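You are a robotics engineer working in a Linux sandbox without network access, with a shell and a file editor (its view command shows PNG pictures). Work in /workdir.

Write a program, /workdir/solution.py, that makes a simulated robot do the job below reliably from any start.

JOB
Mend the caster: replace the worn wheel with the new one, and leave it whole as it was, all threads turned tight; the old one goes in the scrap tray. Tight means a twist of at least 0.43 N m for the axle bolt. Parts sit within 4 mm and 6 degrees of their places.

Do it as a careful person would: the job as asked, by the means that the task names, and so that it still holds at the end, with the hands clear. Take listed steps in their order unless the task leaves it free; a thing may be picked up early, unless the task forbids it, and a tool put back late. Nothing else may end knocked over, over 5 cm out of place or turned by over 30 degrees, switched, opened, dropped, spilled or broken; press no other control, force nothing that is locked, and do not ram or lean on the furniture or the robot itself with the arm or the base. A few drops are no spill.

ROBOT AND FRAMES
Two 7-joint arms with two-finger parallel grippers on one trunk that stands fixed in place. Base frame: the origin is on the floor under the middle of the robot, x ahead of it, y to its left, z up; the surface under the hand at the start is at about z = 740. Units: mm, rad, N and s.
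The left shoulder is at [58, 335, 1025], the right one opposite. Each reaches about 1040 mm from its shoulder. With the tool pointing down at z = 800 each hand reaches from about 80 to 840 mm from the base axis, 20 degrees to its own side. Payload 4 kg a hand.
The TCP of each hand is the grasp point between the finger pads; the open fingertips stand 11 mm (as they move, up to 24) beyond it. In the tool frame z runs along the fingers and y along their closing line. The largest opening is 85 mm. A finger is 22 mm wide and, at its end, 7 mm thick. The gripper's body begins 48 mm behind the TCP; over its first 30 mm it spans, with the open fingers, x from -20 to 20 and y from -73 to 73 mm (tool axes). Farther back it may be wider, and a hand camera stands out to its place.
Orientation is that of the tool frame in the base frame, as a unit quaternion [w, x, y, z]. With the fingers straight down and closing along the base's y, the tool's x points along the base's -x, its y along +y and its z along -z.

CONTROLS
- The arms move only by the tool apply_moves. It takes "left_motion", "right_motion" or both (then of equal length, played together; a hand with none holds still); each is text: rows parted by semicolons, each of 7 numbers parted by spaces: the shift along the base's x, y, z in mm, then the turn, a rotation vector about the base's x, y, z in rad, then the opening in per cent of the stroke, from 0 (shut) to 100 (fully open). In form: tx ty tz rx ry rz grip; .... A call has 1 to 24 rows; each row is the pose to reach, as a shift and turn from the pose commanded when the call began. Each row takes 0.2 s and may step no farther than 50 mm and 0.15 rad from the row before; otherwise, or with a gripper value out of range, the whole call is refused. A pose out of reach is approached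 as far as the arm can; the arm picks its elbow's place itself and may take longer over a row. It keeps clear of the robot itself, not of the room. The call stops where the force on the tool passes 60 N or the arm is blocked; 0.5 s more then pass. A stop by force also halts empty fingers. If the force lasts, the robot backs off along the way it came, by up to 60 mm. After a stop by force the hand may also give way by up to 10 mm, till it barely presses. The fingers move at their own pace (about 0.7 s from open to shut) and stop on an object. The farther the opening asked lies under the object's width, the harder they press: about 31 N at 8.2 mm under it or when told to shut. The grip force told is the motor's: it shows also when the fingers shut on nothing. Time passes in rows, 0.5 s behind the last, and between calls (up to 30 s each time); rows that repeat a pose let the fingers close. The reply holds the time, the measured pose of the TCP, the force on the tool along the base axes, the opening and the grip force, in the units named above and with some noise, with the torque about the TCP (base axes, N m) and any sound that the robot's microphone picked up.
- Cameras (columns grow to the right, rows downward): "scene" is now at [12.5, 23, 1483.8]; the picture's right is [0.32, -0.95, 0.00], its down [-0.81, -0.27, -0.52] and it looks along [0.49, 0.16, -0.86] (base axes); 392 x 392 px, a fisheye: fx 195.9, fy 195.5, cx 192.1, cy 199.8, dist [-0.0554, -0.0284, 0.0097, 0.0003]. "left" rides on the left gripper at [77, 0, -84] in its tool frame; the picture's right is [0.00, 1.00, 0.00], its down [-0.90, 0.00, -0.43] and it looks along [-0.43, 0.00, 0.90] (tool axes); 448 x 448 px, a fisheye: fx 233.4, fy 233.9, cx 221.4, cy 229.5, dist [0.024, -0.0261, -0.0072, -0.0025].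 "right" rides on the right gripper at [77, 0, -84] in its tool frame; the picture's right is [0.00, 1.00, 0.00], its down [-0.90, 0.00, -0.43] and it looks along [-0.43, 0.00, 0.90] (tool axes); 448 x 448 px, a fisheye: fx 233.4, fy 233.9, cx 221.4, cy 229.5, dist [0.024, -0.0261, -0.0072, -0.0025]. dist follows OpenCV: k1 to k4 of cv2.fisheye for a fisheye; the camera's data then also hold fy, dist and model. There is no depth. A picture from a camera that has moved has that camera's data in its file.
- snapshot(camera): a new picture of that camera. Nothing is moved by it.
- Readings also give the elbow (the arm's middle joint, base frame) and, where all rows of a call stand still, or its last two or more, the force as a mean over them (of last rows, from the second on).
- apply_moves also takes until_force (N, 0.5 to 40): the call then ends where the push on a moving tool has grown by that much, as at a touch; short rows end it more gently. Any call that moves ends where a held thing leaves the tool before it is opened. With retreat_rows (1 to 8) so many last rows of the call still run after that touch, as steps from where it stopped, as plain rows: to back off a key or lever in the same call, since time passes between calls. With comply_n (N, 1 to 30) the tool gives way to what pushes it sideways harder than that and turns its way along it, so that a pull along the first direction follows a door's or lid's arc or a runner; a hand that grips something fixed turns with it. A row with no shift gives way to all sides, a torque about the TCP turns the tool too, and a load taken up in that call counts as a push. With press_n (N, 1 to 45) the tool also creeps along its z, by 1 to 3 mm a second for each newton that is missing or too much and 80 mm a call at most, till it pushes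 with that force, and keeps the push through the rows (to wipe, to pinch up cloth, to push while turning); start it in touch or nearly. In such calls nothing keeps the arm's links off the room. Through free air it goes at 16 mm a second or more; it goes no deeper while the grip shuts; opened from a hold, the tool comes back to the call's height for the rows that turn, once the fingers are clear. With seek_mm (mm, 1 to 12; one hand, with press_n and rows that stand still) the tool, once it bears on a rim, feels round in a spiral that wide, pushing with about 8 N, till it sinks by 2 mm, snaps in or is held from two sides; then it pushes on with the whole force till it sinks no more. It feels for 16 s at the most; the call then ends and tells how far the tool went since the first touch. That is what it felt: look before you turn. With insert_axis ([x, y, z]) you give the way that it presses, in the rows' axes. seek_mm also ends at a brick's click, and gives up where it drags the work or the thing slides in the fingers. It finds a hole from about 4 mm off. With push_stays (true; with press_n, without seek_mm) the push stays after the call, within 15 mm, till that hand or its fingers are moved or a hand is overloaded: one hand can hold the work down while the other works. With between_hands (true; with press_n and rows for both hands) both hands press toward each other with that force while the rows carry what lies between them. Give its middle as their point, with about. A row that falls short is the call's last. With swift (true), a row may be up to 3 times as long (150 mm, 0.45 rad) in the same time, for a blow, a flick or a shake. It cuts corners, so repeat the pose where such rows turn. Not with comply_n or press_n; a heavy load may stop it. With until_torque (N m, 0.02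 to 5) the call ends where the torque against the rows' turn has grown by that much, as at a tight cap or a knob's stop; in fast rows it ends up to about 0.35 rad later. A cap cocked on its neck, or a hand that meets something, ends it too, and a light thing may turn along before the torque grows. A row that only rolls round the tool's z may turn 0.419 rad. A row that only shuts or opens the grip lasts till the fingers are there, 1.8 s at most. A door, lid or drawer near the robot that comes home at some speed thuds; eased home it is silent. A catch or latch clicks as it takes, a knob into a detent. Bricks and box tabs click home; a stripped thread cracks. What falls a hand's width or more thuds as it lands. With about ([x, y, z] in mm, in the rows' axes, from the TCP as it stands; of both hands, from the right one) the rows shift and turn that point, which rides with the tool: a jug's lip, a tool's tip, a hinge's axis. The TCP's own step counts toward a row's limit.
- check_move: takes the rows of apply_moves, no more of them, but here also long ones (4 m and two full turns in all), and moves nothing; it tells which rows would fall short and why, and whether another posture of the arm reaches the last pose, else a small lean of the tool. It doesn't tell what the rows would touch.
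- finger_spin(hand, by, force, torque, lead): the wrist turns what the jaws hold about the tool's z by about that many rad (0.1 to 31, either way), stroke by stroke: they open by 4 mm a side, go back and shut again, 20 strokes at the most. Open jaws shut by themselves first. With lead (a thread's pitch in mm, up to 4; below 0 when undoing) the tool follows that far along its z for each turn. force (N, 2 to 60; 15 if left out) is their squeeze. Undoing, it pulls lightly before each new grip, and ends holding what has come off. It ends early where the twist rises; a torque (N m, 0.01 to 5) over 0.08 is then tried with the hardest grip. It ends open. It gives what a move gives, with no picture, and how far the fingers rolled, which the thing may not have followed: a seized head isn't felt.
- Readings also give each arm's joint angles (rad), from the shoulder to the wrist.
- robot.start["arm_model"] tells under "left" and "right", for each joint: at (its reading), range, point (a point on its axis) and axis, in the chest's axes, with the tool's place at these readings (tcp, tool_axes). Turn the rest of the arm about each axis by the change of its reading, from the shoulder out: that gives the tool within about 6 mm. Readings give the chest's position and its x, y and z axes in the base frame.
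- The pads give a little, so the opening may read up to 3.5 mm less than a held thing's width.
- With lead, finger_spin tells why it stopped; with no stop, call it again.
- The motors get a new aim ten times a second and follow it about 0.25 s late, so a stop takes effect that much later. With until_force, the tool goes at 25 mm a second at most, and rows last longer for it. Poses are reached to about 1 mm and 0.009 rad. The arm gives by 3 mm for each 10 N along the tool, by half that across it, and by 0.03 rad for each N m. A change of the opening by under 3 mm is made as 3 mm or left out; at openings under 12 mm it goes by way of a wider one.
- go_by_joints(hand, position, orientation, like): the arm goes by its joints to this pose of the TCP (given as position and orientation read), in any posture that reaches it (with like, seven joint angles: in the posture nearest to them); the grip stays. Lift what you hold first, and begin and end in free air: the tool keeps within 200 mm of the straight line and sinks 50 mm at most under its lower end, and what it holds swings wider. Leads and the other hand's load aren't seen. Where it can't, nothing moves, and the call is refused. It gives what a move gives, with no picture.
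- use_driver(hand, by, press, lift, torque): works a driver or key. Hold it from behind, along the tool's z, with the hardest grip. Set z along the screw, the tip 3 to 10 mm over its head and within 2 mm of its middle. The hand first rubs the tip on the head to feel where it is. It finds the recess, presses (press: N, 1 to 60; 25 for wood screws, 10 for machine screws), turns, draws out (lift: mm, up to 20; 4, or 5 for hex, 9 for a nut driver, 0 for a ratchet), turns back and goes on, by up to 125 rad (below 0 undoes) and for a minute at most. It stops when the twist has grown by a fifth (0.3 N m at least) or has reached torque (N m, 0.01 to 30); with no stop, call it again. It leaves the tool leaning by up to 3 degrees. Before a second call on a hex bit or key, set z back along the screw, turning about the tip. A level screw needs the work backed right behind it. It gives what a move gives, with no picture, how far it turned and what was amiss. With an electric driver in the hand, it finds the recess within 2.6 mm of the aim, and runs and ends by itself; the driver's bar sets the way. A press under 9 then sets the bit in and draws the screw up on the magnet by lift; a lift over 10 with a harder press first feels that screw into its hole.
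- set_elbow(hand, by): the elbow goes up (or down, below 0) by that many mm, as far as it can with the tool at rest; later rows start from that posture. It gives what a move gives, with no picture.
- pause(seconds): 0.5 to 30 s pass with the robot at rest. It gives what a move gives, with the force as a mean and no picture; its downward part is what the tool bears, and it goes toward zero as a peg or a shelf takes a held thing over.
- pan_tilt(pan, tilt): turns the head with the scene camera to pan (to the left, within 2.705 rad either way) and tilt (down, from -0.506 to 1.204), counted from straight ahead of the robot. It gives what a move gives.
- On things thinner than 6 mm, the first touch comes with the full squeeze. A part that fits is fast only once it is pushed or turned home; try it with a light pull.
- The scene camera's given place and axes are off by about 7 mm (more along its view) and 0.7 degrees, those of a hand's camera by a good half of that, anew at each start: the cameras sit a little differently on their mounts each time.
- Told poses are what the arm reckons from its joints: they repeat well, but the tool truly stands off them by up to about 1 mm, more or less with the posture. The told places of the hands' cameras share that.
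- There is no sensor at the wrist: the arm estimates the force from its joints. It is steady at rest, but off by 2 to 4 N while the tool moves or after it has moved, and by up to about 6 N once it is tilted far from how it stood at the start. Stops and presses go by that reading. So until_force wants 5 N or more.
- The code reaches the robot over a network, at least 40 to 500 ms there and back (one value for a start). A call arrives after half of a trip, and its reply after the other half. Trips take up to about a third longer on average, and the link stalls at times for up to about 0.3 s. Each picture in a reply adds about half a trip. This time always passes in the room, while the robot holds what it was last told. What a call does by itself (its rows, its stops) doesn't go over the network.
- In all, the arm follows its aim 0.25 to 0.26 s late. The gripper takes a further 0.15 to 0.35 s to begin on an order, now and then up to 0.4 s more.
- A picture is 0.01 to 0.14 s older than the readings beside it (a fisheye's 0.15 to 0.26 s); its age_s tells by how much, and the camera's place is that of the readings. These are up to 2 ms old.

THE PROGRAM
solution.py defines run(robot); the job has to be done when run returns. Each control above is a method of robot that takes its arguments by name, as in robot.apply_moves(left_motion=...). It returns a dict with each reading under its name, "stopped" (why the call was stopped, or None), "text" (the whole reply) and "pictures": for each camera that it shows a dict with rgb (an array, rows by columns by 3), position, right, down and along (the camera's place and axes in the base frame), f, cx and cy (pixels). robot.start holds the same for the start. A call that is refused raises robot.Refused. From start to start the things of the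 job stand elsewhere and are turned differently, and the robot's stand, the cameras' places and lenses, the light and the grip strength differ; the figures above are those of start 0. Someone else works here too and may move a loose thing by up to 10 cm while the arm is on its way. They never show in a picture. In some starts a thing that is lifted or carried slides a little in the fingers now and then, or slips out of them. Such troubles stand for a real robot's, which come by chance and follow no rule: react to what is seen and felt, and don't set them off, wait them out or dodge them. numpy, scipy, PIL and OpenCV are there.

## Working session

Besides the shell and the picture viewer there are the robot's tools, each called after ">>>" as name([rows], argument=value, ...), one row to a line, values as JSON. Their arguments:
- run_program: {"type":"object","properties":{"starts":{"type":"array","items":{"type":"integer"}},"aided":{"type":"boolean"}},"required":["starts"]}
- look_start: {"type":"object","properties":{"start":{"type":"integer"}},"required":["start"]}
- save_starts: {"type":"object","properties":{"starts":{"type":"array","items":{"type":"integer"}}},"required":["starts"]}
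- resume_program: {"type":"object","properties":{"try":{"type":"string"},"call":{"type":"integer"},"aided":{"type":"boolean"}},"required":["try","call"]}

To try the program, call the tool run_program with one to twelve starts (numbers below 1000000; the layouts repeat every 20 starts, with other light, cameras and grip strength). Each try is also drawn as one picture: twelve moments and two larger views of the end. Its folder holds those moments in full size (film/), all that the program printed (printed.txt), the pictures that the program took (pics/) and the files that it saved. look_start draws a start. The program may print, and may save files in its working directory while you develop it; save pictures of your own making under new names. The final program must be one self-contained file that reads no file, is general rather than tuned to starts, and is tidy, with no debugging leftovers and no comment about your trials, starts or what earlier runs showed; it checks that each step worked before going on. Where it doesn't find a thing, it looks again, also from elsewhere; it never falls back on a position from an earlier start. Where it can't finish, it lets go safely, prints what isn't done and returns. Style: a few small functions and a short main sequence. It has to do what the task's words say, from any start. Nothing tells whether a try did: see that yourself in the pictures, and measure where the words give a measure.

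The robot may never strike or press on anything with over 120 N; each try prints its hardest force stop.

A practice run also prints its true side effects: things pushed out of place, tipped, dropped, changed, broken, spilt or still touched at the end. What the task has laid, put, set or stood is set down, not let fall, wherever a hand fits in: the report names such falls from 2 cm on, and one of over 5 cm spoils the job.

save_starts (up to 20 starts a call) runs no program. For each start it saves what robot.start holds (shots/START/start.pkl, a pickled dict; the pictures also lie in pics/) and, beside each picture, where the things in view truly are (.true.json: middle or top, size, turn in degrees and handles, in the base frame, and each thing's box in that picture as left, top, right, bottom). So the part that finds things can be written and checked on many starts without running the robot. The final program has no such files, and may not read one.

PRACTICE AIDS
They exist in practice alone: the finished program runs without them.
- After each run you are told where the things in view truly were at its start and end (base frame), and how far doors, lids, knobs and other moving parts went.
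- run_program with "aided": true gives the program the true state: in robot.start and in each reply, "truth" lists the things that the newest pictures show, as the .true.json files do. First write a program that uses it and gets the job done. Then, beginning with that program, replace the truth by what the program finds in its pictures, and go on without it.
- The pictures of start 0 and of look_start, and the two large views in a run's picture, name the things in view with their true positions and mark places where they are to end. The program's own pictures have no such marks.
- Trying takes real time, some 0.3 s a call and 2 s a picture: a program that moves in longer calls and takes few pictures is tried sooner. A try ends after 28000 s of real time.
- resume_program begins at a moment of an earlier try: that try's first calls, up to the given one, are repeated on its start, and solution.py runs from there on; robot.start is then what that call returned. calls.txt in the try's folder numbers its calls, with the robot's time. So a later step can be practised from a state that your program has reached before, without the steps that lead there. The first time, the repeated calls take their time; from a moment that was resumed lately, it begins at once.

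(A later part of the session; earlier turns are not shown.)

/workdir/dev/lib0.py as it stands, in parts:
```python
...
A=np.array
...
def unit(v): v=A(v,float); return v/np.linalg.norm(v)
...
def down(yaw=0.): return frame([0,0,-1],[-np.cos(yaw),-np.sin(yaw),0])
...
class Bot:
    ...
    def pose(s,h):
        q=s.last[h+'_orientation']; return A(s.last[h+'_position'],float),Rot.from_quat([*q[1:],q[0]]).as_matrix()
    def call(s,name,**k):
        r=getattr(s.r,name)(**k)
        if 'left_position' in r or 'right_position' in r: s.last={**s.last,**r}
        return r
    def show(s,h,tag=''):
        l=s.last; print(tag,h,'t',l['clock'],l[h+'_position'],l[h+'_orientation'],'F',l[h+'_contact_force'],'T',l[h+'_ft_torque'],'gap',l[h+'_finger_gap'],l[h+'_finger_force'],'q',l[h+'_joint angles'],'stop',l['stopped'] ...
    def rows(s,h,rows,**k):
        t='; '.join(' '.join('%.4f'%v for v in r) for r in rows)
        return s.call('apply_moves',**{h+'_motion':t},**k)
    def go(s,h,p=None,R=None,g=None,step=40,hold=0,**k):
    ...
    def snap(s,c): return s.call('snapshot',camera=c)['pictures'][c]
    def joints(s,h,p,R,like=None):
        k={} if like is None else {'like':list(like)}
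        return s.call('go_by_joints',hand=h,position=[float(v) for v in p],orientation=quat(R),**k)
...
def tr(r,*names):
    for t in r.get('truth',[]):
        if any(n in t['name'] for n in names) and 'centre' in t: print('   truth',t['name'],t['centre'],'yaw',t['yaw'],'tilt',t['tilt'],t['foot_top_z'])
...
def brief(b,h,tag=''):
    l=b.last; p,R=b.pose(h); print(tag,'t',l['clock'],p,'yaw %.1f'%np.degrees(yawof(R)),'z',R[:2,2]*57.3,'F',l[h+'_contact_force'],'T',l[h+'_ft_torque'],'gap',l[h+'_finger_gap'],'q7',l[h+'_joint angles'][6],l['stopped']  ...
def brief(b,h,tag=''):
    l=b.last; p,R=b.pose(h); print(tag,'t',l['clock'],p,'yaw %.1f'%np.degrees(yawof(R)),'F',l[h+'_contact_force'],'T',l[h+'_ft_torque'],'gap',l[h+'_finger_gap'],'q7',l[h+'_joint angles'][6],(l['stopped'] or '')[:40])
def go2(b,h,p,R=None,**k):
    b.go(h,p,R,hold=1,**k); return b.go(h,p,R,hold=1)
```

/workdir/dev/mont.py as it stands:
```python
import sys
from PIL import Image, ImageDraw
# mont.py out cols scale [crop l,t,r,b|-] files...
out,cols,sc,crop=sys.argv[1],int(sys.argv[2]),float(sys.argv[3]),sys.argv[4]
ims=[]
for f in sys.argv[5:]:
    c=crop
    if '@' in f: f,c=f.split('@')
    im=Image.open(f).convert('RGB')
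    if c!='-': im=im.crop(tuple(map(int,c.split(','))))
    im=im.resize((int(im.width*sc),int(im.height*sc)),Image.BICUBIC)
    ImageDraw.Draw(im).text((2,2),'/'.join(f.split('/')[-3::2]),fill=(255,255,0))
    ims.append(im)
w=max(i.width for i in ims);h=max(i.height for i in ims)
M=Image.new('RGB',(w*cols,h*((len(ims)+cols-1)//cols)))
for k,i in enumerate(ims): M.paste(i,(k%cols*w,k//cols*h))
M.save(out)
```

```bash
cd /workdir; cat >> dev/lib0.py <<'EOF'
def zyz(M): return np.arctan2(M[1,2],M[0,2]),np.arccos(np.clip(M[2,2],-1,1)),np.arctan2(M[2,1],-M[2,0])
def cross(a,b): return A([a[1]*b[2]-a[2]*b[1],a[2]*b[0]-a[0]*b[2],a[0]*b[1]-a[1]*b[0]])
def frame(z,x):
    z=unit(z); x=unit(A(x,float)-z*np.dot(x,z)); return A([x,cross(z,x),z]).T
def posture(h,p,R,swivel=0.):
    L1,L2,L3=420.8,314.4,309.5; s=1 if h=='left' else -1
    S=A([60,330*s,1024.7]); d=A(p,float)-L3*R[:,2]-S; n=unit(d); D=np.clip(np.linalg.norm(d),120,734)
    a=(L1*L1-L2*L2+D*D)/(2*D); u=unit(A([0,0,1])-n*n[2])
    E=a*n+np.sqrt(L1*L1-a*a)*(u*np.cos(swivel)+cross(n,u)*np.sin(swivel))
    z=unit(E); f=unit(D*n-E)
    a1,a2,a3=zyz(frame(z,f)); a5,a6,a7=zyz(frame(f,-z).T@R*[-1,-1,1])
    return A([-s*a1,a2,s*a3,np.arccos(z@f),s*a5,a6,s*a7])
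EOF
time python3 dev/plan.py
```

```text
 0 l0: 27@220 l10: 40@225 l20: 54@225 r0: 27@170 r10: 41@165 r20: 47@165 | new l  22 180>225 r  22 135>165
 1 l0:  9@ 93 l10: 17@ 83 l20: 19@218 r0: 14@153 r10: 14@148 r20: 22@148 | new l   5 180>215 r  11 235>270
 2 l0: 27@197 l10: 41@197 l20: 46@197 r0: 25@137 r10: 38@137 r20: 48@137 | new l  22 175>195 r  17 280>260
 3 l0: 27@223 l10: 41@218 l20: 57@218 r0: 27@168 r10: 41@168 r20: 57@168 | new l  22 180>220 r  22 160>170
 4 l0: -1@111 l10:  1@206 l20: 12@206 r0: 22@156 r10: 22@156 r20: 24@296 | new l  20 195>210 r   7 130>155
 5 l0: 27@191 l10: 41@191 l20: 56@186 r0: 27@151 r10: 41@151 r20: 57@146 | new l  22 165>190 r  22 145>155
 6 l0: 27@211 l10: 41@211 l20: 44@216 r0: 27@161 r10: 36@156 r20: 43@156 | new l  20 170>210 r  22 140>155
 7 l0: 27@221 l10: 41@221 l20: 57@221 r0: 27@171 r10: 41@166 r20: 57@166 | new l  22 195>220 r  22 165>170
 8 l0: 27@208 l10: 41@208 l20: 50@208 r0: 27@278 r10: 41@278 r20: 40@278 | new l  22 185>205 r  22 265>275
 9 l0: 27@208 l10: 41@208 l20: 38@208 r0: 27@158 r10: 41@153 r20: 52@153 | new l  22 185>210 r  22 155>150
10 l0: 27@231 l10: 41@231 l20: 57@226 r0: 27@176 r10: 41@176 r20: 45@176 | new l  22 200>230 r  22 160>175
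11 l0: 27@227 l10: 41@222 l20: 57@222 r0: 27@202 r10: 41@177 r20: 57@177 | new l  22 185>230 r  22 165>175
12 l0: 25@202 l10: 27@202 l20: 32@202 r0: 27@147 r10: 31@147 r20: 37@142 | new l  22 160>200 r  22 120>145
13 l0: 27@185 l10: 35@185 l20: 40@185 r0: 27@140 r10: 41@135 r20: 57@135 | new l  22 155>185 r  22 140>140
14 l0: 27@191 l10: 36@191 l20: 40@191 r0: 27@141 r10: 41@136 r20: 56@136 | new l  22 165>195 r  22 255>265
15 l0: -1@114 l10:  6@109 l20: 20@ 69 r0: 27@149 r10: 41@144 r20: 57@144 | new l  -- r  22 125>145
16 l0: 27@204 l10: 38@204 l20: 44@204 r0: 27@144 r10: 39@144 r20: 48@144 | new l  22 165>205 r  22 250>265
17 l0: 23@217 l10: 27@217 l20: 38@227 r0: 21@162 r10: 22@162 r20: 26@162 | new l   8 170>215 r  15 125>160
18 l0: 27@210 l10: 41@195 l20: 57@195 r0: 27@265 r10: 41@260 r20: 57@260 | new l  22 185>210 r  22 235>270
19 l0: 14@217 l10: 16@217 l20: 21@217 r0:  6@152 r10:  7@152 r20:  6@147 | new l  16 180>215 r   1 175>210
real	0m14.991s
user	0m15.133s
sys	0m0.052s
```

```bash
cd /workdir; cat >> dev/lib0.py <<'EOF'
def dirv(a): return A([np.cos(a),np.sin(a),0])
def level(az,pitch=0.,side=1):
    e=dirv(az); return frame(-e*np.cos(pitch)-A([0,0,1])*np.sin(pitch),side*np.cross([0,0,1],e))
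def gj(b,h,p,R):
    r=b.joints(h,p,R,posture(h,p,R)); b.show(h,'J'); return r
def see(b,c,*n): tr(b.call('snapshot',camera=c),*n)
EOF
cat > dev/e3.py <<'EOF'
def run(robot):
    b=Bot(robot); h='left'; b.grip['right']=100
    b.last=b.call('pause',seconds=0.5)
    b.go('right',[547,-306,1000]); gj(b,'right',A([450,-400,1050]),down(-1.5))
    b.go(h,b.pose(h)[0]+[0,60,100],g=50)
    gj(b,h,A([420,150,1050]),down(-np.pi))
    c=A([436,83,826.]); az=np.radians(215); e=dirv(az); f=dirv(np.pi)
    print([posture(h,c+e*56,level(az,0,s)) for s in(1,-1)])
    s=min((1,-1),key=lambda s:abs(posture(h,c+e*56,level(az,0,s))[6])); R=level(az,0,s)
    gj(b,h,c+e*100+[0,0,100],R); b.snap('scene')
    go2(b,h,c+e*90,R,step=15); b.show(h); b.snap(h)
    go2(b,h,c+e*56,R,step=8); brief(b,h)
    b.go(h,g=0); brief(b,h,'grip'); see(b,h,'worn','holder')
    b.rows(h,[[-5*k,0,0.5,0,0,0,0] for k in range(1,18)]); b.show(h,'pull'); see(b,h,'worn','guard','holder'); b.snap('scene')
    p,R=b.pose(h); w=p+R[:,2]*56
    h='right'; R=down(np.radians(-150))
    b.go(h,w+[0,0,130],R,g=85); b.show(h); see(b,h,'worn','guard')
    go2(b,h,w+[0,0,14+22],R,step=15); brief(b,h); b.snap(h); b.snap('left'); b.snap('scene')
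    b.go(h,g=0); brief(b,h,'grip'); see(b,'left','worn','guard')
EOF
cat dev/lib0.py dev/e3.py > solution.py
```

```text
(no output)
```

>>> resume_program(try="012_start0", call=133, aided=true)

```text
start 0: the program ran to its end; ended at 321 s after 26 calls; force stops 0; side effects: caster worn is still touched; caster guard is still touched; picture: runs/015_start0/film.png
truly, at the start (base frame, mm): caster holder middle [491.0, 82.0, 799.0], turned -90.0 degrees; new wheel middle [459.0, -175.0, 809.0], turned -93.0 degrees; thread guard middle [436.0, 83.0, 834.0], turned -90.0 degrees; bolt cover middle [436.0, 83.0, 863.0], turned -90.0 degrees; worn wheel middle [436.0, 83.0, 826.0], turned -90.0 degrees; scrap tray top [460.0, 330.0, 744.0], turned -90.0 degrees; scrap tray middle [460.0, 330.0, 760.0], turned -90.0 degrees; wheel stand middle [459.0, -175.0, 770.0], turned -93.0 degrees; hex key middle [517.0, -359.0, 804.0], turned -65.0 degrees
truly, at the end (base frame, mm): caster holder middle [491.0, 82.0, 799.0], turned -90.0 degrees; new wheel middle [459.0, -175.0, 809.0], turned -93.0 degrees; thread guard middle [351.0, 83.0, 833.0], turned -90.0 degrees; bolt cover middle [336.0, -37.0, 749.0], turned -90.0 degrees; worn wheel middle [352.0, 83.0, 825.0], turned -90.0 degrees; scrap tray top [460.0, 330.0, 744.0], turned -90.0 degrees; wheel stand middle [459.0, -175.0, 770.0], turned -93.0 degrees; scrap tray middle [460.0, 330.0, 760.0], turned -90.0 degrees; leaflet middle [759.0, 26.0, 873.0], turned -98.0 degrees
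J right t 288.8 [450.4, -399.9, 1049.2] [0.0, 0.683, 0.731, 0.0] F [-1.3, 0.3, -1.4] T [-0.04, -0.29, 0.0] gap 85.0 0.1 q [-0.169, 0.22, 0.016, 1.599, -0.003, 1.323, 1.826] stop None
J left t 294.8 [419.8, 149.7, 1050.3] [0.0, 1.0, 0.001, -0.001] F [-0.8, 0.6, 0.0] T [-0.24, -0.15, 0.07] gap 42.9 0.1 q [0.438, 0.236, -0.03, 1.574, 0.007, 1.333, -0.471] stop None
[array([ 1.4 ,  1.31, -0.  ,  1.65,  1.13,  1.65, -1.41]), array([ 1.4 ,  1.31, -0.  ,  1.65,  1.13,  1.65,  1.74])]
J left t 298.6 [353.6, 25.7, 926.0] [-0.626, 0.628, -0.327, 0.327] F [-0.9, -1.8, -1.6] T [0.39, 0.44, 0.74] gap 42.9 0.1 q [1.499, 1.086, 0.019, 1.696, 1.066, 1.733, -1.248] stop None
 left t 301.9 [361.8, 31.1, 826.1] [0.628, -0.627, 0.326, -0.326] F [-2.0, -1.5, -1.5] T [0.32, 0.28, 0.63] gap 42.9 0.0 q [1.489, 1.314, 0.033, 1.597, 1.056, 1.66, -1.353] stop None
 t 304.7 [389.9  51.  825.9] yaw 124.6 F [-1.8, -1.8, -0.9] T [0.27, 0.32, 0.67] gap 42.9 q7 -1.391 
grip t 306.5 [390.3  50.8 826.3] yaw 124.4 F [-2.8, -2.6, 0.6] T [0.36, 0.2, 0.68] gap 26.1 q7 -1.391 
   truth caster holder [491.0, 82.0, 799.0] yaw -90.0 tilt 0 [740.0, 858.0]
   truth worn wheel [436.0, 83.0, 826.0] yaw -90.0 tilt 0 [812.0, 840.0]
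pull left t 310.6 [305.4, 51.0, 826.1] [-0.623, 0.629, -0.331, 0.327] F [-2.4, -1.3, -0.1] T [0.15, 0.5, 0.43] gap 26.1 31.1 q [1.569, 1.295, -0.03, 1.686, 0.97, 1.676, -1.454] stop None
   truth caster holder [491.0, 82.0, 799.0] yaw -90.0 tilt 0 [740.0, 858.0]
   truth thread guard [351.0, 83.0, 834.0] yaw -90.0 tilt 0 [819.0, 848.0]
   truth worn wheel [351.0, 83.0, 826.0] yaw -90.0 tilt 0 [811.0, 840.0]
 right t 314.7 [352.1, 82.8, 957.1] [0.001, 0.965, 0.261, 0.0] F [-3.3, -1.5, 0.6] T [0.12, -0.4, -0.07] gap 72.5 0.0 q [0.878, 0.543, -0.124, 1.421, 0.07, 1.182, -0.483] stop None
   truth thread guard [351.0, 82.0, 834.0] yaw -90.0 tilt 0 [819.0, 848.0]
   truth worn wheel [352.0, 83.0, 825.0] yaw -90.0 tilt 0 [811.0, 840.0]
 t 318.7 [351.4  82.2 861.1] yaw -150.3 F [-0.5, -0.6, -1.6] T [-0.05, -0.03, -0.13] gap 72.5 q7 -0.501 
grip t 320.6 [351.4  82.2 861.1] yaw -150.3 F [-0.5, -0.6, -1.5] T [-0.06, -0.04, -0.14] gap 56.2 q7 -0.499 
   truth thread guard [351.0, 82.0, 833.0] yaw -90.0 tilt 0 [819.0, 848.0]
   truth worn wheel [352.0, 83.0, 825.0] yaw -90.0 tilt 0 [811.0, 840.0]
```

```bash
cd /workdir; R=runs/015_start0; tail -1 $R/calls.txt; head -7 $R/printed.txt | cut -c1-220; python3 dev/mont.py pics/b.png 4 1.0 - $(ls $R/pics/*.png | tail -n +2 | sed '3d;10d'| head -8)
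```

```text
159 320.7 s snapshot
J right t 288.8 [450.4, -399.9, 1049.2] [0.0, 0.683, 0.731, 0.0] F [-1.3, 0.3, -1.4] T [-0.04, -0.29, 0.0] gap 85.0 0.1 q [-0.169, 0.22, 0.016, 1.599, -0.003, 1.323, 1.826] stop None
J left t 294.8 [419.8, 149.7, 1050.3] [0.0, 1.0, 0.001, -0.001] F [-0.8, 0.6, 0.0] T [-0.24, -0.15, 0.07] gap 42.9 0.1 q [0.438, 0.236, -0.03, 1.574, 0.007, 1.333, -0.471] stop None
[array([ 1.4 ,  1.31, -0.  ,  1.65,  1.13,  1.65, -1.41]), array([ 1.4 ,  1.31, -0.  ,  1.65,  1.13,  1.65,  1.74])]
J left t 298.6 [353.6, 25.7, 926.0] [-0.626, 0.628, -0.327, 0.327] F [-0.9, -1.8, -1.6] T [0.39, 0.44, 0.74] gap 42.9 0.1 q [1.499, 1.086, 0.019, 1.696, 1.066, 1.733, -1.248] stop None
 left t 301.9 [361.8, 31.1, 826.1] [0.628, -0.627, 0.326, -0.326] F [-2.0, -1.5, -1.5] T [0.32, 0.28, 0.63] gap 42.9 0.0 q [1.489, 1.314, 0.033, 1.597, 1.056, 1.66, -1.353] stop None
 t 304.7 [389.9  51.  825.9] yaw 124.6 F [-1.8, -1.8, -0.9] T [0.27, 0.32, 0.67] gap 42.9 q7 -1.391 
grip t 306.5 [390.3  50.8 826.3] yaw 124.4 F [-2.8, -2.6, 0.6] T [0.36, 0.2, 0.68] gap 26.1 q7 -1.391 
```

View /workdir/pics/b.png

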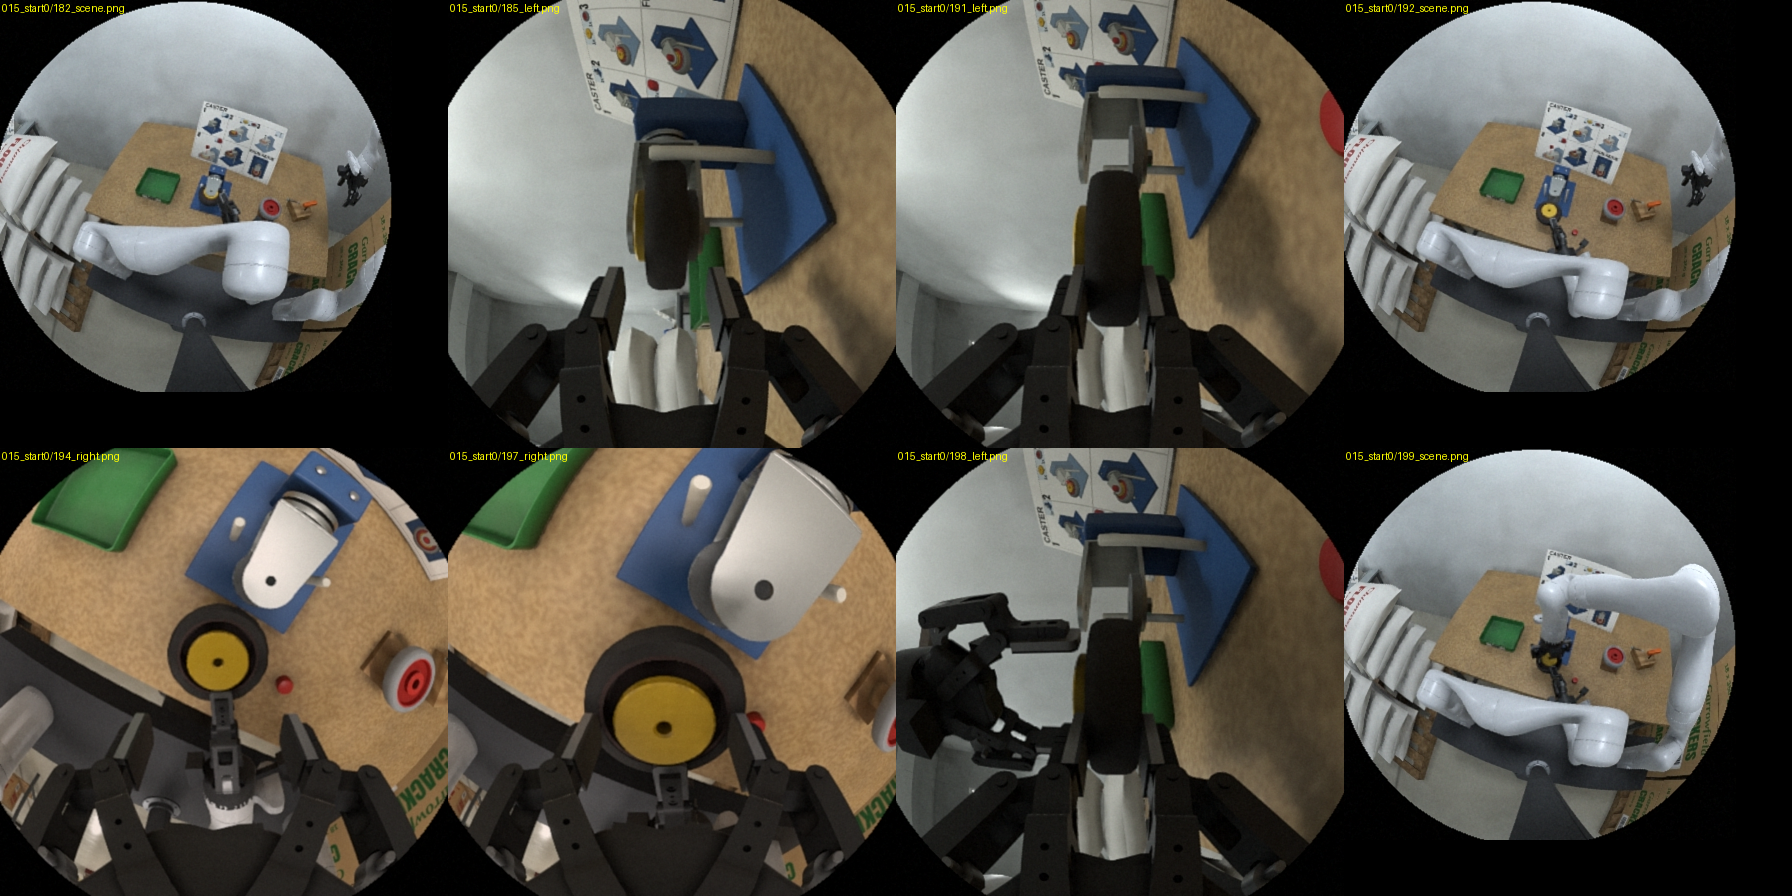

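```bash
cd /workdir && ls dev runs && cat dev/lib0.py
```

```text
dev:
cam.py
e1.py
e2.py
e3.py
e4.py
feas.py
kin.py
lib0.py
mont.py
plan.py

runs:
002_start0
003_start0
004_start0
005_start0
006_start0
007_start0
008_start0
009_start0
010_start0
011_start0
012_start0
013_start0
013_start1
013_start2
013_start20
013_start3
013_start4
013_start40
013_start5
014_start0
015_start0
import numpy as np, cv2
from scipy.spatial.transform import Rotation as Rot
A=np.array
np.set_printoptions(precision=2,suppress=True,linewidth=160)
CAM_P=A([77.,0,-84]); CAM_R=A([[0,1,0],[-0.9025,0,-0.4307],[-0.4307,0,0.9025]]).T
def unit(v): v=A(v,float); return v/np.linalg.norm(v)
def frame(z,x):
    z=unit(z); x=unit(A(x,float)-z*np.dot(x,z)); return np.c_[x,np.cross(z,x),z]
def down(yaw=0.): return frame([0,0,-1],[-np.cos(yaw),-np.sin(yaw),0])
def quat(R): q=Rot.from_matrix(R).as_quat(); return [float(q[3]),*map(float,q[:3])]
class Bot:
    def __init__(s,robot):
        s.r=robot; s.last=robot.start; s.grip={h:100*min(1,s.last[h+'_finger_gap']/85) for h in('left','right')}
    def pose(s,h):
        q=s.last[h+'_orientation']; return A(s.last[h+'_position'],float),Rot.from_quat([*q[1:],q[0]]).as_matrix()
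    def call(s,name,**k):
        r=getattr(s.r,name)(**k)
        if 'left_position' in r or 'right_position' in r: s.last={**s.last,**r}
        return r
    def show(s,h,tag=''):
        l=s.last; print(tag,h,'t',l['clock'],l[h+'_position'],l[h+'_orientation'],'F',l[h+'_contact_force'],'T',l[h+'_ft_torque'],'gap',l[h+'_finger_gap'],l[h+'_finger_force'],'q',l[h+'_joint angles'],'stop',l['stopped'])
    def rows(s,h,rows,**k):
        t='; '.join(' '.join('%.4f'%v for v in r) for r in rows)
        return s.call('apply_moves',**{h+'_motion':t},**k)
    def go(s,h,p=None,R=None,g=None,step=40,hold=0,**k):
        if g is not None: s.grip[h]=g
        while True:
            p0,R0=s.pose(h)
            d=A(p,float)-p0 if p is not None else np.zeros(3)
            w=Rot.from_matrix(R@R0.T).as_rotvec() if R is not None else np.zeros(3)
            n=max(1,int(np.ceil(max(np.linalg.norm(d)/step,np.linalg.norm(w)/0.14))))
            m=min(n,24-hold)
            rows=[[*(d*i/n),*(w*i/n),s.grip[h]] for i in range(1,m+1)]
            r=s.rows(h,rows+[rows[-1]]*hold,**k)
            if m==n or r['stopped']: return r
    def snap(s,c): return s.call('snapshot',camera=c)['pictures'][c]
    def joints(s,h,p,R,like=None):
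        k={} if like is None else {'like':list(like)}
        return s.call('go_by_joints',hand=h,position=[float(v) for v in p],orientation=quat(R),**k)
def cam_at(c,along,up):
    """tool pose that puts the camera at c looking along, the camera standing out toward up"""
    Rc=frame(along,up); Rt=frame(CAM_R[:,2],[1,0,0]); R=Rc@Rt.T
    return A(c,float)-R@CAM_P,R
def level(az,pitch=0.):
    e=A([np.cos(az),np.sin(az),0]); z=-e*np.cos(pitch)-A([0,0,1])*np.sin(pitch)
    return frame(z,np.cross([0,0,1],e))
def posture(h,p,R,swivel=0.):
    L1,L2,L3=420.8,314.4,309.5; s=1 if h=='left' else -1
    S=A([60,330*s,1024.7]); W=A(p,float)-L3*R[:,2]; D=np.linalg.norm(W-S); n=(W-S)/D
    a=(L1*L1-L2*L2+D*D)/(2*D); u=unit(A([0,0,1])-n*n[2])
    E=S+a*n+np.sqrt(max(0,L1*L1-a*a))*(u*np.cos(swivel)+np.cross(n,u)*np.sin(swivel))
    z=unit(E-S); f=unit(W-E); U=frame(z,f)
    a1,a2,a3=Rot.from_matrix(U).as_euler('ZYZ'); a4=np.arccos(z@f)
    a5,a6,a7=Rot.from_matrix((U@Rot.from_euler('y',a4).as_matrix()).T@R@np.diag([-1,-1,1])).as_euler('ZYZ')
    return A([-s*a1,a2,s*a3,a4,s*a5,a6,s*a7])
def tr(r,*names):
    for t in r.get('truth',[]):
        if any(n in t['name'] for n in names) and 'centre' in t: print('   truth',t['name'],t['centre'],'yaw',t['yaw'],'tilt',t['tilt'],t['foot_top_z'])
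def tail(r): return r['text'].split('head pan')[1].split('\n',1)[-1].replace('\n',' | ')
def yawof(R): return np.arctan2(-R[1,0],-R[0,0])
def brief(b,h,tag=''):
    l=b.last; p,R=b.pose(h); print(tag,'t',l['clock'],p,'yaw %.1f'%np.degrees(yawof(R)),'z',R[:2,2]*57.3,'F',l[h+'_contact_force'],'T',l[h+'_ft_torque'],'gap',l[h+'_finger_gap'],'q7',l[h+'_joint angles'][6],l['stopped'] or '')
def brief(b,h,tag=''):
    l=b.last; p,R=b.pose(h); print(tag,'t',l['clock'],p,'yaw %.1f'%np.degrees(yawof(R)),'F',l[h+'_contact_force'],'T',l[h+'_ft_torque'],'gap',l[h+'_finger_gap'],'q7',l[h+'_joint angles'][6],(l['stopped'] or '')[:40])
def go2(b,h,p,R=None,**k):
    b.go(h,p,R,hold=1,**k); return b.go(h,p,R,hold=1)
def zyz(M): return np.arctan2(M[1,2],M[0,2]),np.arccos(np.clip(M[2,2],-1,1)),np.arctan2(M[2,1],-M[2,0])
def cross(a,b): return A([a[1]*b[2]-a[2]*b[1],a[2]*b[0]-a[0]*b[2],a[0]*b[1]-a[1]*b[0]])
def frame(z,x):
    z=unit(z); x=unit(A(x,float)-z*np.dot(x,z)); return A([x,cross(z,x),z]).T
def posture(h,p,R,swivel=0.):
    L1,L2,L3=420.8,314.4,309.5; s=1 if h=='left' else -1
    S=A([60,330*s,1024.7]); d=A(p,float)-L3*R[:,2]-S; n=unit(d); D=np.clip(np.linalg.norm(d),120,734)
    a=(L1*L1-L2*L2+D*D)/(2*D); u=unit(A([0,0,1])-n*n[2])
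    E=a*n+np.sqrt(L1*L1-a*a)*(u*np.cos(swivel)+cross(n,u)*np.sin(swivel))
    z=unit(E); f=unit(D*n-E)
    a1,a2,a3=zyz(frame(z,f)); a5,a6,a7=zyz(frame(f,-z).T@R*[-1,-1,1])
    return A([-s*a1,a2,s*a3,np.arccos(z@f),s*a5,a6,s*a7])
def dirv(a): return A([np.cos(a),np.sin(a),0])
def level(az,pitch=0.,side=1):
    e=dirv(az); return frame(-e*np.cos(pitch)-A([0,0,1])*np.sin(pitch),side*np.cross([0,0,1],e))
def gj(b,h,p,R):
    r=b.joints(h,p,R,posture(h,p,R)); b.show(h,'J'); return r
def see(b,c,*n): tr(b.call('snapshot',camera=c),*n)
```

```bash
cd /workdir && cat dev/e3.py && cat dev/e4.py && cat dev/cam.py && cat dev/mont.py
```

```text
def run(robot):
    b=Bot(robot); h='left'; b.grip['right']=100
    b.last=b.call('pause',seconds=0.5)
    b.go('right',[547,-306,1000]); gj(b,'right',A([450,-400,1050]),down(-1.5))
    b.go(h,b.pose(h)[0]+[0,60,100],g=50)
    gj(b,h,A([420,150,1050]),down(-np.pi))
    c=A([436,83,826.]); az=np.radians(215); e=dirv(az); f=dirv(np.pi)
    print([posture(h,c+e*56,level(az,0,s)) for s in(1,-1)])
    s=min((1,-1),key=lambda s:abs(posture(h,c+e*56,level(az,0,s))[6])); R=level(az,0,s)
    gj(b,h,c+e*100+[0,0,100],R); b.snap('scene')
    go2(b,h,c+e*90,R,step=15); b.show(h); b.snap(h)
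    go2(b,h,c+e*56,R,step=8); brief(b,h)
    b.go(h,g=0); brief(b,h,'grip'); see(b,h,'worn','holder')
    b.rows(h,[[-5*k,0,0.5,0,0,0,0] for k in range(1,18)]); b.show(h,'pull'); see(b,h,'worn','guard','holder'); b.snap('scene')
    p,R=b.pose(h); w=p+R[:,2]*56
    h='right'; R=down(np.radians(-150))
    b.go(h,w+[0,0,130],R,g=85); b.show(h); see(b,h,'worn','guard')
    go2(b,h,w+[0,0,14+22],R,step=15); brief(b,h); b.snap(h); b.snap('left'); b.snap('scene')
    b.go(h,g=0); brief(b,h,'grip'); see(b,'left','worn','guard')
def run(robot):
    b=Bot(robot); h='right'
    b.go(h,[520,-330,1050],down(-1.2),g=50)
    get=lambda:[t for t in b.call('snapshot',camera=h)['truth'] if t['name']=='hex key']
    t=get()[0]; k=A(t['centre']); R=down(np.radians(t['yaw']))
    b.go(h,[k[0],k[1],950],R); go2(b,h,[k[0],k[1],845],R); b.go(h,g=0)
    b.go(h,[k[0],k[1],960],step=20); out=[]; old=A([0,0,41.])
    for i in range(14):
        r=b.go(h,[[420,-50,1010],[500,-350,1000]][i%2],down([-1.2,-2.2][i%2]))
        p,R=b.pose(h); t=get()
        if r['stopped']: out.append(f"{i} STOP {r['stopped'][:90]} | {tail(r)[:100]}")
        if not t or b.last['right_finger_gap']<5: out.append(f'{i} lost {t and (t[0]["centre"],t[0]["tilt"])}'); break
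        o=R.T@(A(t[0]['centre'])-p)
        if np.linalg.norm(o-old)>1.8: out.append(f"{i} t={b.last['clock']} {o.round()} tilt {t[0]['tilt']} f {r['right_finger_force']}"); old=o
    print('RES',b.last['right_finger_force'],'; '.join(out))
import numpy as np, cv2, json
from PIL import Image
A=np.array
def loadpic(f):
    d=json.load(open(f.replace('.png','.json'))); d={k:(A(v) if isinstance(v,list) else v) for k,v in d.items()}
    d['rgb']=A(Image.open(f).convert('RGB')); return d
def proj(c,P):
    P=A(P,float); v=P-c['position']; x,y,z=v@c['right'],v@c['down'],v@c['along']
    r=np.hypot(x,y)+1e-9; t=np.arctan2(r,z); k=c['dist']; td=t*(1+k[0]*t**2+k[1]*t**4+k[2]*t**6+k[3]*t**8)
    return np.stack([c['cx']+c['f']*td*x/r,c['cy']+c['fy']*td*y/r],-1)
def ray(c,uv):
    uv=A(uv,float); x=(uv[...,0]-c['cx'])/c['f']; y=(uv[...,1]-c['cy'])/c['fy']; td=np.hypot(x,y)+1e-9; t=td.copy(); k=c['dist']
    for _ in range(12): t=td/(1+k[0]*t**2+k[1]*t**4+k[2]*t**6+k[3]*t**8)
    s=np.sin(t)/td
    return (s*x)[...,None]*c['right']+(s*y)[...,None]*c['down']+np.cos(t)[...,None]*c['along']
def plane(c,o,ex,ey,half,res=0.2,hy=None):
    hy=hy or half
    u=np.arange(-half,half,res); v=np.arange(-hy,hy,res); U,V=np.meshgrid(u,v)
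    P=A(o,float)+U[...,None]*A(ex,float)+V[...,None]*A(ey,float)
    m=proj(c,P).astype(np.float32)
    return cv2.remap(c['rgb'],m[...,0],m[...,1],cv2.INTER_CUBIC)
def grid(im,half,res,hy=None,step=10,gamma=1.0):
    hy=hy or half
    im=(255*(im/255.)**gamma).astype(np.uint8).copy()
    for a in range(-int(half//step)*step,int(half)+1,step):
        x=int(round((a+half)/res)); 
        for b in range(-int(hy//step)*step,int(hy)+1,step):
            y=int(round((b+hy)/res)); cv2.drawMarker(im,(x,y),(0,255,255) if a and b else (0,255,0),cv2.MARKER_CROSS,5,1)
    return im
import sys
from PIL import Image, ImageDraw
# mont.py out cols scale [crop l,t,r,b|-] files...
out,cols,sc,crop=sys.argv[1],int(sys.argv[2]),float(sys.argv[3]),sys.argv[4]
ims=[]
for f in sys.argv[5:]:
    c=crop
    if '@' in f: f,c=f.split('@')
    im=Image.open(f).convert('RGB')
    if c!='-': im=im.crop(tuple(map(int,c.split(','))))
    im=im.resize((int(im.width*sc),int(im.height*sc)),Image.BICUBIC)
    ImageDraw.Draw(im).text((2,2),'/'.join(f.split('/')[-3::2]),fill=(255,255,0))
    ims.append(im)
w=max(i.width for i in ims);h=max(i.height for i in ims)
M=Image.new('RGB',(w*cols,h*((len(ims)+cols-1)//cols)))
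for k,i in enumerate(ims): M.paste(i,(k%cols*w,k//cols*h))
M.save(out)
```

```bash
cd /workdir && cat dev/plan.py && cat dev/kin.py
```

```text
import sys; sys.path.insert(0,'/workdir/dev')
from lib0 import *
from kin import load
def dirv(a): return A([np.cos(a),np.sin(a),0])
HAND=A([[x,s*y,z,r] for s in(-1,1) for x,y,z,r in [(0,22,-5,11),(0,34,-35,14),(8,50,-60,14),(-8,50,-60,14),(8,50,-85,14),(-8,50,-85,14),(60,27,-168,22)]]
  +[[0,0,z,43] for z in(-110,-140)]+[[0,0,z,47] for z in(-175,-210,-245,-280)]+[[0,0,-310,55],[80,0,-88,24],[62,0,-120,18]])
def gap(P,r,obs):
    m=np.inf
    for c,yaw,hx,hy,top in obs:
        d=P[:,:2]-c[:2]; u=np.abs(d@dirv(yaw)[:2])-hx; v=np.abs(d@dirv(yaw+np.pi/2)[:2])-hy
        m=min(m,(np.sqrt(np.maximum(u,0)**2+np.maximum(v,0)**2+np.maximum(P[:,2]-top,0)**2)-r).min())
    return m
def jm(h,p,R):
    q=posture(h,p,R); S=A([60,330 if h=='left' else -330,1024.7]); D=np.linalg.norm(p-309.5*R[:,2]-S)
    return min(2.53-q[3],2.04-abs(q[5]),2.2-q[1],3.05-abs(q[4]),3.05-abs(q[6]),(725-D)/100)
def level(az,pitch,side):
    e=dirv(az); return frame(-e*np.cos(pitch)-A([0,0,1])*np.sin(pitch),side*np.cross([0,0,1],e))
def score(h,c,az,pitch,side,obs,back=0):
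    R=level(az,pitch,side); p=c+dirv(az)*(36+back)-R[:,2]*20
    P=HAND[:,:3]@R.T+p
    return jm(h,p,R),gap(P,HAND[:,3],obs)
def world(th):
    hc=A(th['caster holder']['centre']); fr=np.radians(th['caster holder']['yaw']+270)
    k=A(th['hex key']['centre']); ky=np.radians(th['hex key']['yaw']); blk=k-10*dirv(ky)+20*dirv(ky+np.pi/2)
    ax=A(th['worn wheel']['centre']); w=A(th['new wheel']['centre'])
    base=[(A([0,0]),0,3000,3000,735),(A([0,0]),0,60,60,2000),(A([60,330]),0,55,55,1000),(A([60,-330]),0,55,55,1000),(A([0,ax[1]+1750]),0,700,1000,2000),(A([0,ax[1]-1750]),0,700,1000,2000),
      (A(th['scrap tray']['centre']),0,75,85,780),(blk,ky,50,50,790),(k,ky,40,10,860),(ax-110*dirv(fr),fr,45,38,860),(ax+[430,0,0],0,200,300,1005)]
    return ax,fr,w,base
if __name__=='__main__':
  for s in range(20):
    d,th=load(s)
    if 'hex key' not in th: th['hex key']={'centre':[700,-400,804],'yaw':-90}
    ax,fr,w,base=world(th); f=dirv(fr); out='%2d'%s
    for h in('left','right'):
      for pitch in (0,10,20):
        best=(-99,)
        for az in range(-95,96,5):
            for side in(-1,1):
                a=fr+np.radians(az); obs=base+[(w,0,45,45,823)]
                v=A([score(h,c,a,np.radians(pitch),side,obs) for c in(ax,ax+45*f,ax+85*f)]).min(0)
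                best=max(best,(min(v[0]*100,v[1]),round(np.degrees(a)),side))
        out+=' %s%d:%3d@%3d'%(h[0],pitch,best[0],best[1])
    out+=' | new'
    for h in('left','right'):
        AZ=np.radians(np.arange(60,320,5)); best=(-99,)
        for side in(-1,1):
            cast=[(ax,0,45,45,872)]
            pick=[A([score(h,w,a,0.09,side,base+cast,b) for b in(0,30)]).min(0) for a in AZ]; pick=[min(v[0]*100,v[1]+5) for v in pick]
            put=[A([score(h,c,a,0,side,base+[(w,0,12,12,801)],b) for c,b in((ax,0),(ax,30),(ax+45*f,0),(ax+85*f,0))]).min(0) if abs(a-fr)<1.66 else A([-9,-9]) for a in AZ]; put=[min(v[0]*100,v[1]) for v in put]
            cand=sorted([(min(pick[i],put[j]),i,j) for i in range(len(AZ)) for j in range(len(AZ)) if min(pick[i],put[j])>0],reverse=True)
            for v,i,j in cand[:300]:
                if v<=best[0]: break
                for t in(0,.2,.4,.6,.8,1):
                    c=w+(ax+85*f-w)*t; c[2]=850; m=score(h,c,AZ[i]+(AZ[j]-AZ[i])*t,0,side,base[:6]); v=min(v,m[0]*100,m[1])
                best=max(best,(v,round(np.degrees(AZ[i])),round(np.degrees(AZ[j]))))
        out+=' %s %s'%(h[0],'%3d %d>%d'%best if len(best)>1 else ' --')
    print(out,flush=True)
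import numpy as np, pickle, json
from scipy.spatial.transform import Rotation as Rot
A=np.array
def rotm(a,t):
    K=A([[0,-a[2],a[1]],[a[2],0,-a[0]],[-a[1],a[0],0]]); return np.eye(3)+np.sin(t)*K+(1-np.cos(t))*K@K
class Arm:
    def __init__(s,start,h):
        m=start['arm_model'][h]; c=A(start['chest position'])
        s.at=A(m['at']); s.rng=A(m['range']); s.pt=A(m['point'])+c; s.ax=A(m['axis']); s.ax/=np.linalg.norm(s.ax,axis=1)[:,None]
        s.tcp=A(m['tcp'])+c; s.R=Rot.from_matrix(A(m['tool_axes']).T).as_matrix()
    def fk(s,q):
        R=np.eye(3); t=np.zeros(3); P=[];X=[]
        for i in range(7):
            P.append(R@s.pt[i]+t); X.append(R@s.ax[i])
            r=rotm(s.ax[i],q[i]-s.at[i]); t=t+R@(s.pt[i]-r@s.pt[i]); R=R@r
        return R@s.tcp+t,R@s.R,A(P),A(X)
    def ik(s,p,R,q,it=60):
        q=A(q,float)
        for _ in range(it):
            p0,R0,P,X=s.fk(q)
            e=np.r_[(p-p0)/300,Rot.from_matrix(R@R0.T).as_rotvec()]
            if np.abs(e).max()<1e-3: return q
            J=np.r_[np.cross(X,p0-P).T/300,X.T]
            d=J.T@np.linalg.solve(J@J.T+1e-3*np.eye(6),e)
            q=np.clip(q+d*min(1,0.5/np.abs(d).max()),s.rng[:,0],s.rng[:,1])
        return None
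def load(s):
    d=pickle.load(open(f'/workdir/shots/{s}/start.pkl','rb')); th={}
    for c in ['scene','right','left']:
        for t in json.load(open(f'/workdir/shots/{s}/pics/000_{c}.true.json'))['things']:
            if 'centre' in t: th[t['name']]=t
    return d,th
```

```bash
cd /workdir && ls runs/015_start0 runs/015_start0/pics | head -80 && tail -5 runs/015_start0/calls.txt | cut -c1-200 && cat shots/0/pics/000_scene.true.json | head -c 3500
```

```text
runs/015_start0:
calls.txt
film
film.png
pics
printed.txt
solution.py

runs/015_start0/pics:
174_right.json
174_right.png
182_scene.json
182_scene.png
185_left.json
185_left.png
189_left.json
189_left.png
191_left.json
191_left.png
192_scene.json
192_scene.png
194_right.json
194_right.png
197_right.json
197_right.png
198_left.json
198_left.png
199_scene.json
199_scene.png
201_left.json
201_left.png
155 318.7 s snapshot
156 318.9 s snapshot
157 318.9 s snapshot
158 320.6 s apply_moves
159 320.7 s snapshot
{"time_s": 0.0, "things": [{"name": "caster holder", "centre": [491.0, 82.0, 799.0], "size": [150.0, 190.0, 118.0], "yaw": -90.0, "tilt": 0, "foot_top_z": [740.0, 858.0], "box": [189, 165, 232, 218]}, {"name": "new wheel", "centre": [459.0, -175.0, 809.0], "size": [100.0, 100.0, 28.0], "yaw": -93.0, "tilt": 0, "foot_top_z": [795.0, 823.0], "box": [259, 197, 282, 221]}, {"name": "thread guard", "centre": [436.0, 83.0, 834.0], "size": [56.0, 56.0, 28.0], "yaw": -90.0, "tilt": 0, "foot_top_z": [820.0, 848.0]}, {"name": "bolt cover", "centre": [436.0, 83.0, 863.0], "size": [25.0, 25.0, 18.0], "yaw": -90.0, "tilt": 0, "foot_top_z": [854.0, 872.0]}, {"name": "worn wheel", "centre": [436.0, 83.0, 826.0], "size": [100.0, 100.0, 28.0], "yaw": -90.0, "tilt": 0, "foot_top_z": [812.0, 840.0], "box": [199, 184, 223, 206]},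 {"name": "scrap tray", "top": [460.0, 330.0, 744.0], "size": [162.0, 142.0], "yaw": -90.0}, {"name": "scrap tray", "centre": [460.0, 330.0, 760.0], "size": [170.0, 150.0, 40.0], "yaw": -90.0, "tilt": 0, "foot_top_z": [740.0, 780.0], "box": [135, 166, 180, 205]}, {"name": "wheel stand", "centre": [459.0, -175.0, 770.0], "size": [80.0, 80.0, 61.0], "yaw": -93.0, "tilt": 0, "foot_top_z": [740.0, 801.0], "box": [256, 206, 274, 227]}, {"name": "hex key", "centre": [517.0, -359.0, 804.0], "size": [80.0, 18.0, 112.0], "yaw": -65.0, "tilt": 0, "foot_top_z": [748.0, 860.0], "box": [302, 200, 317, 211]}]}
```

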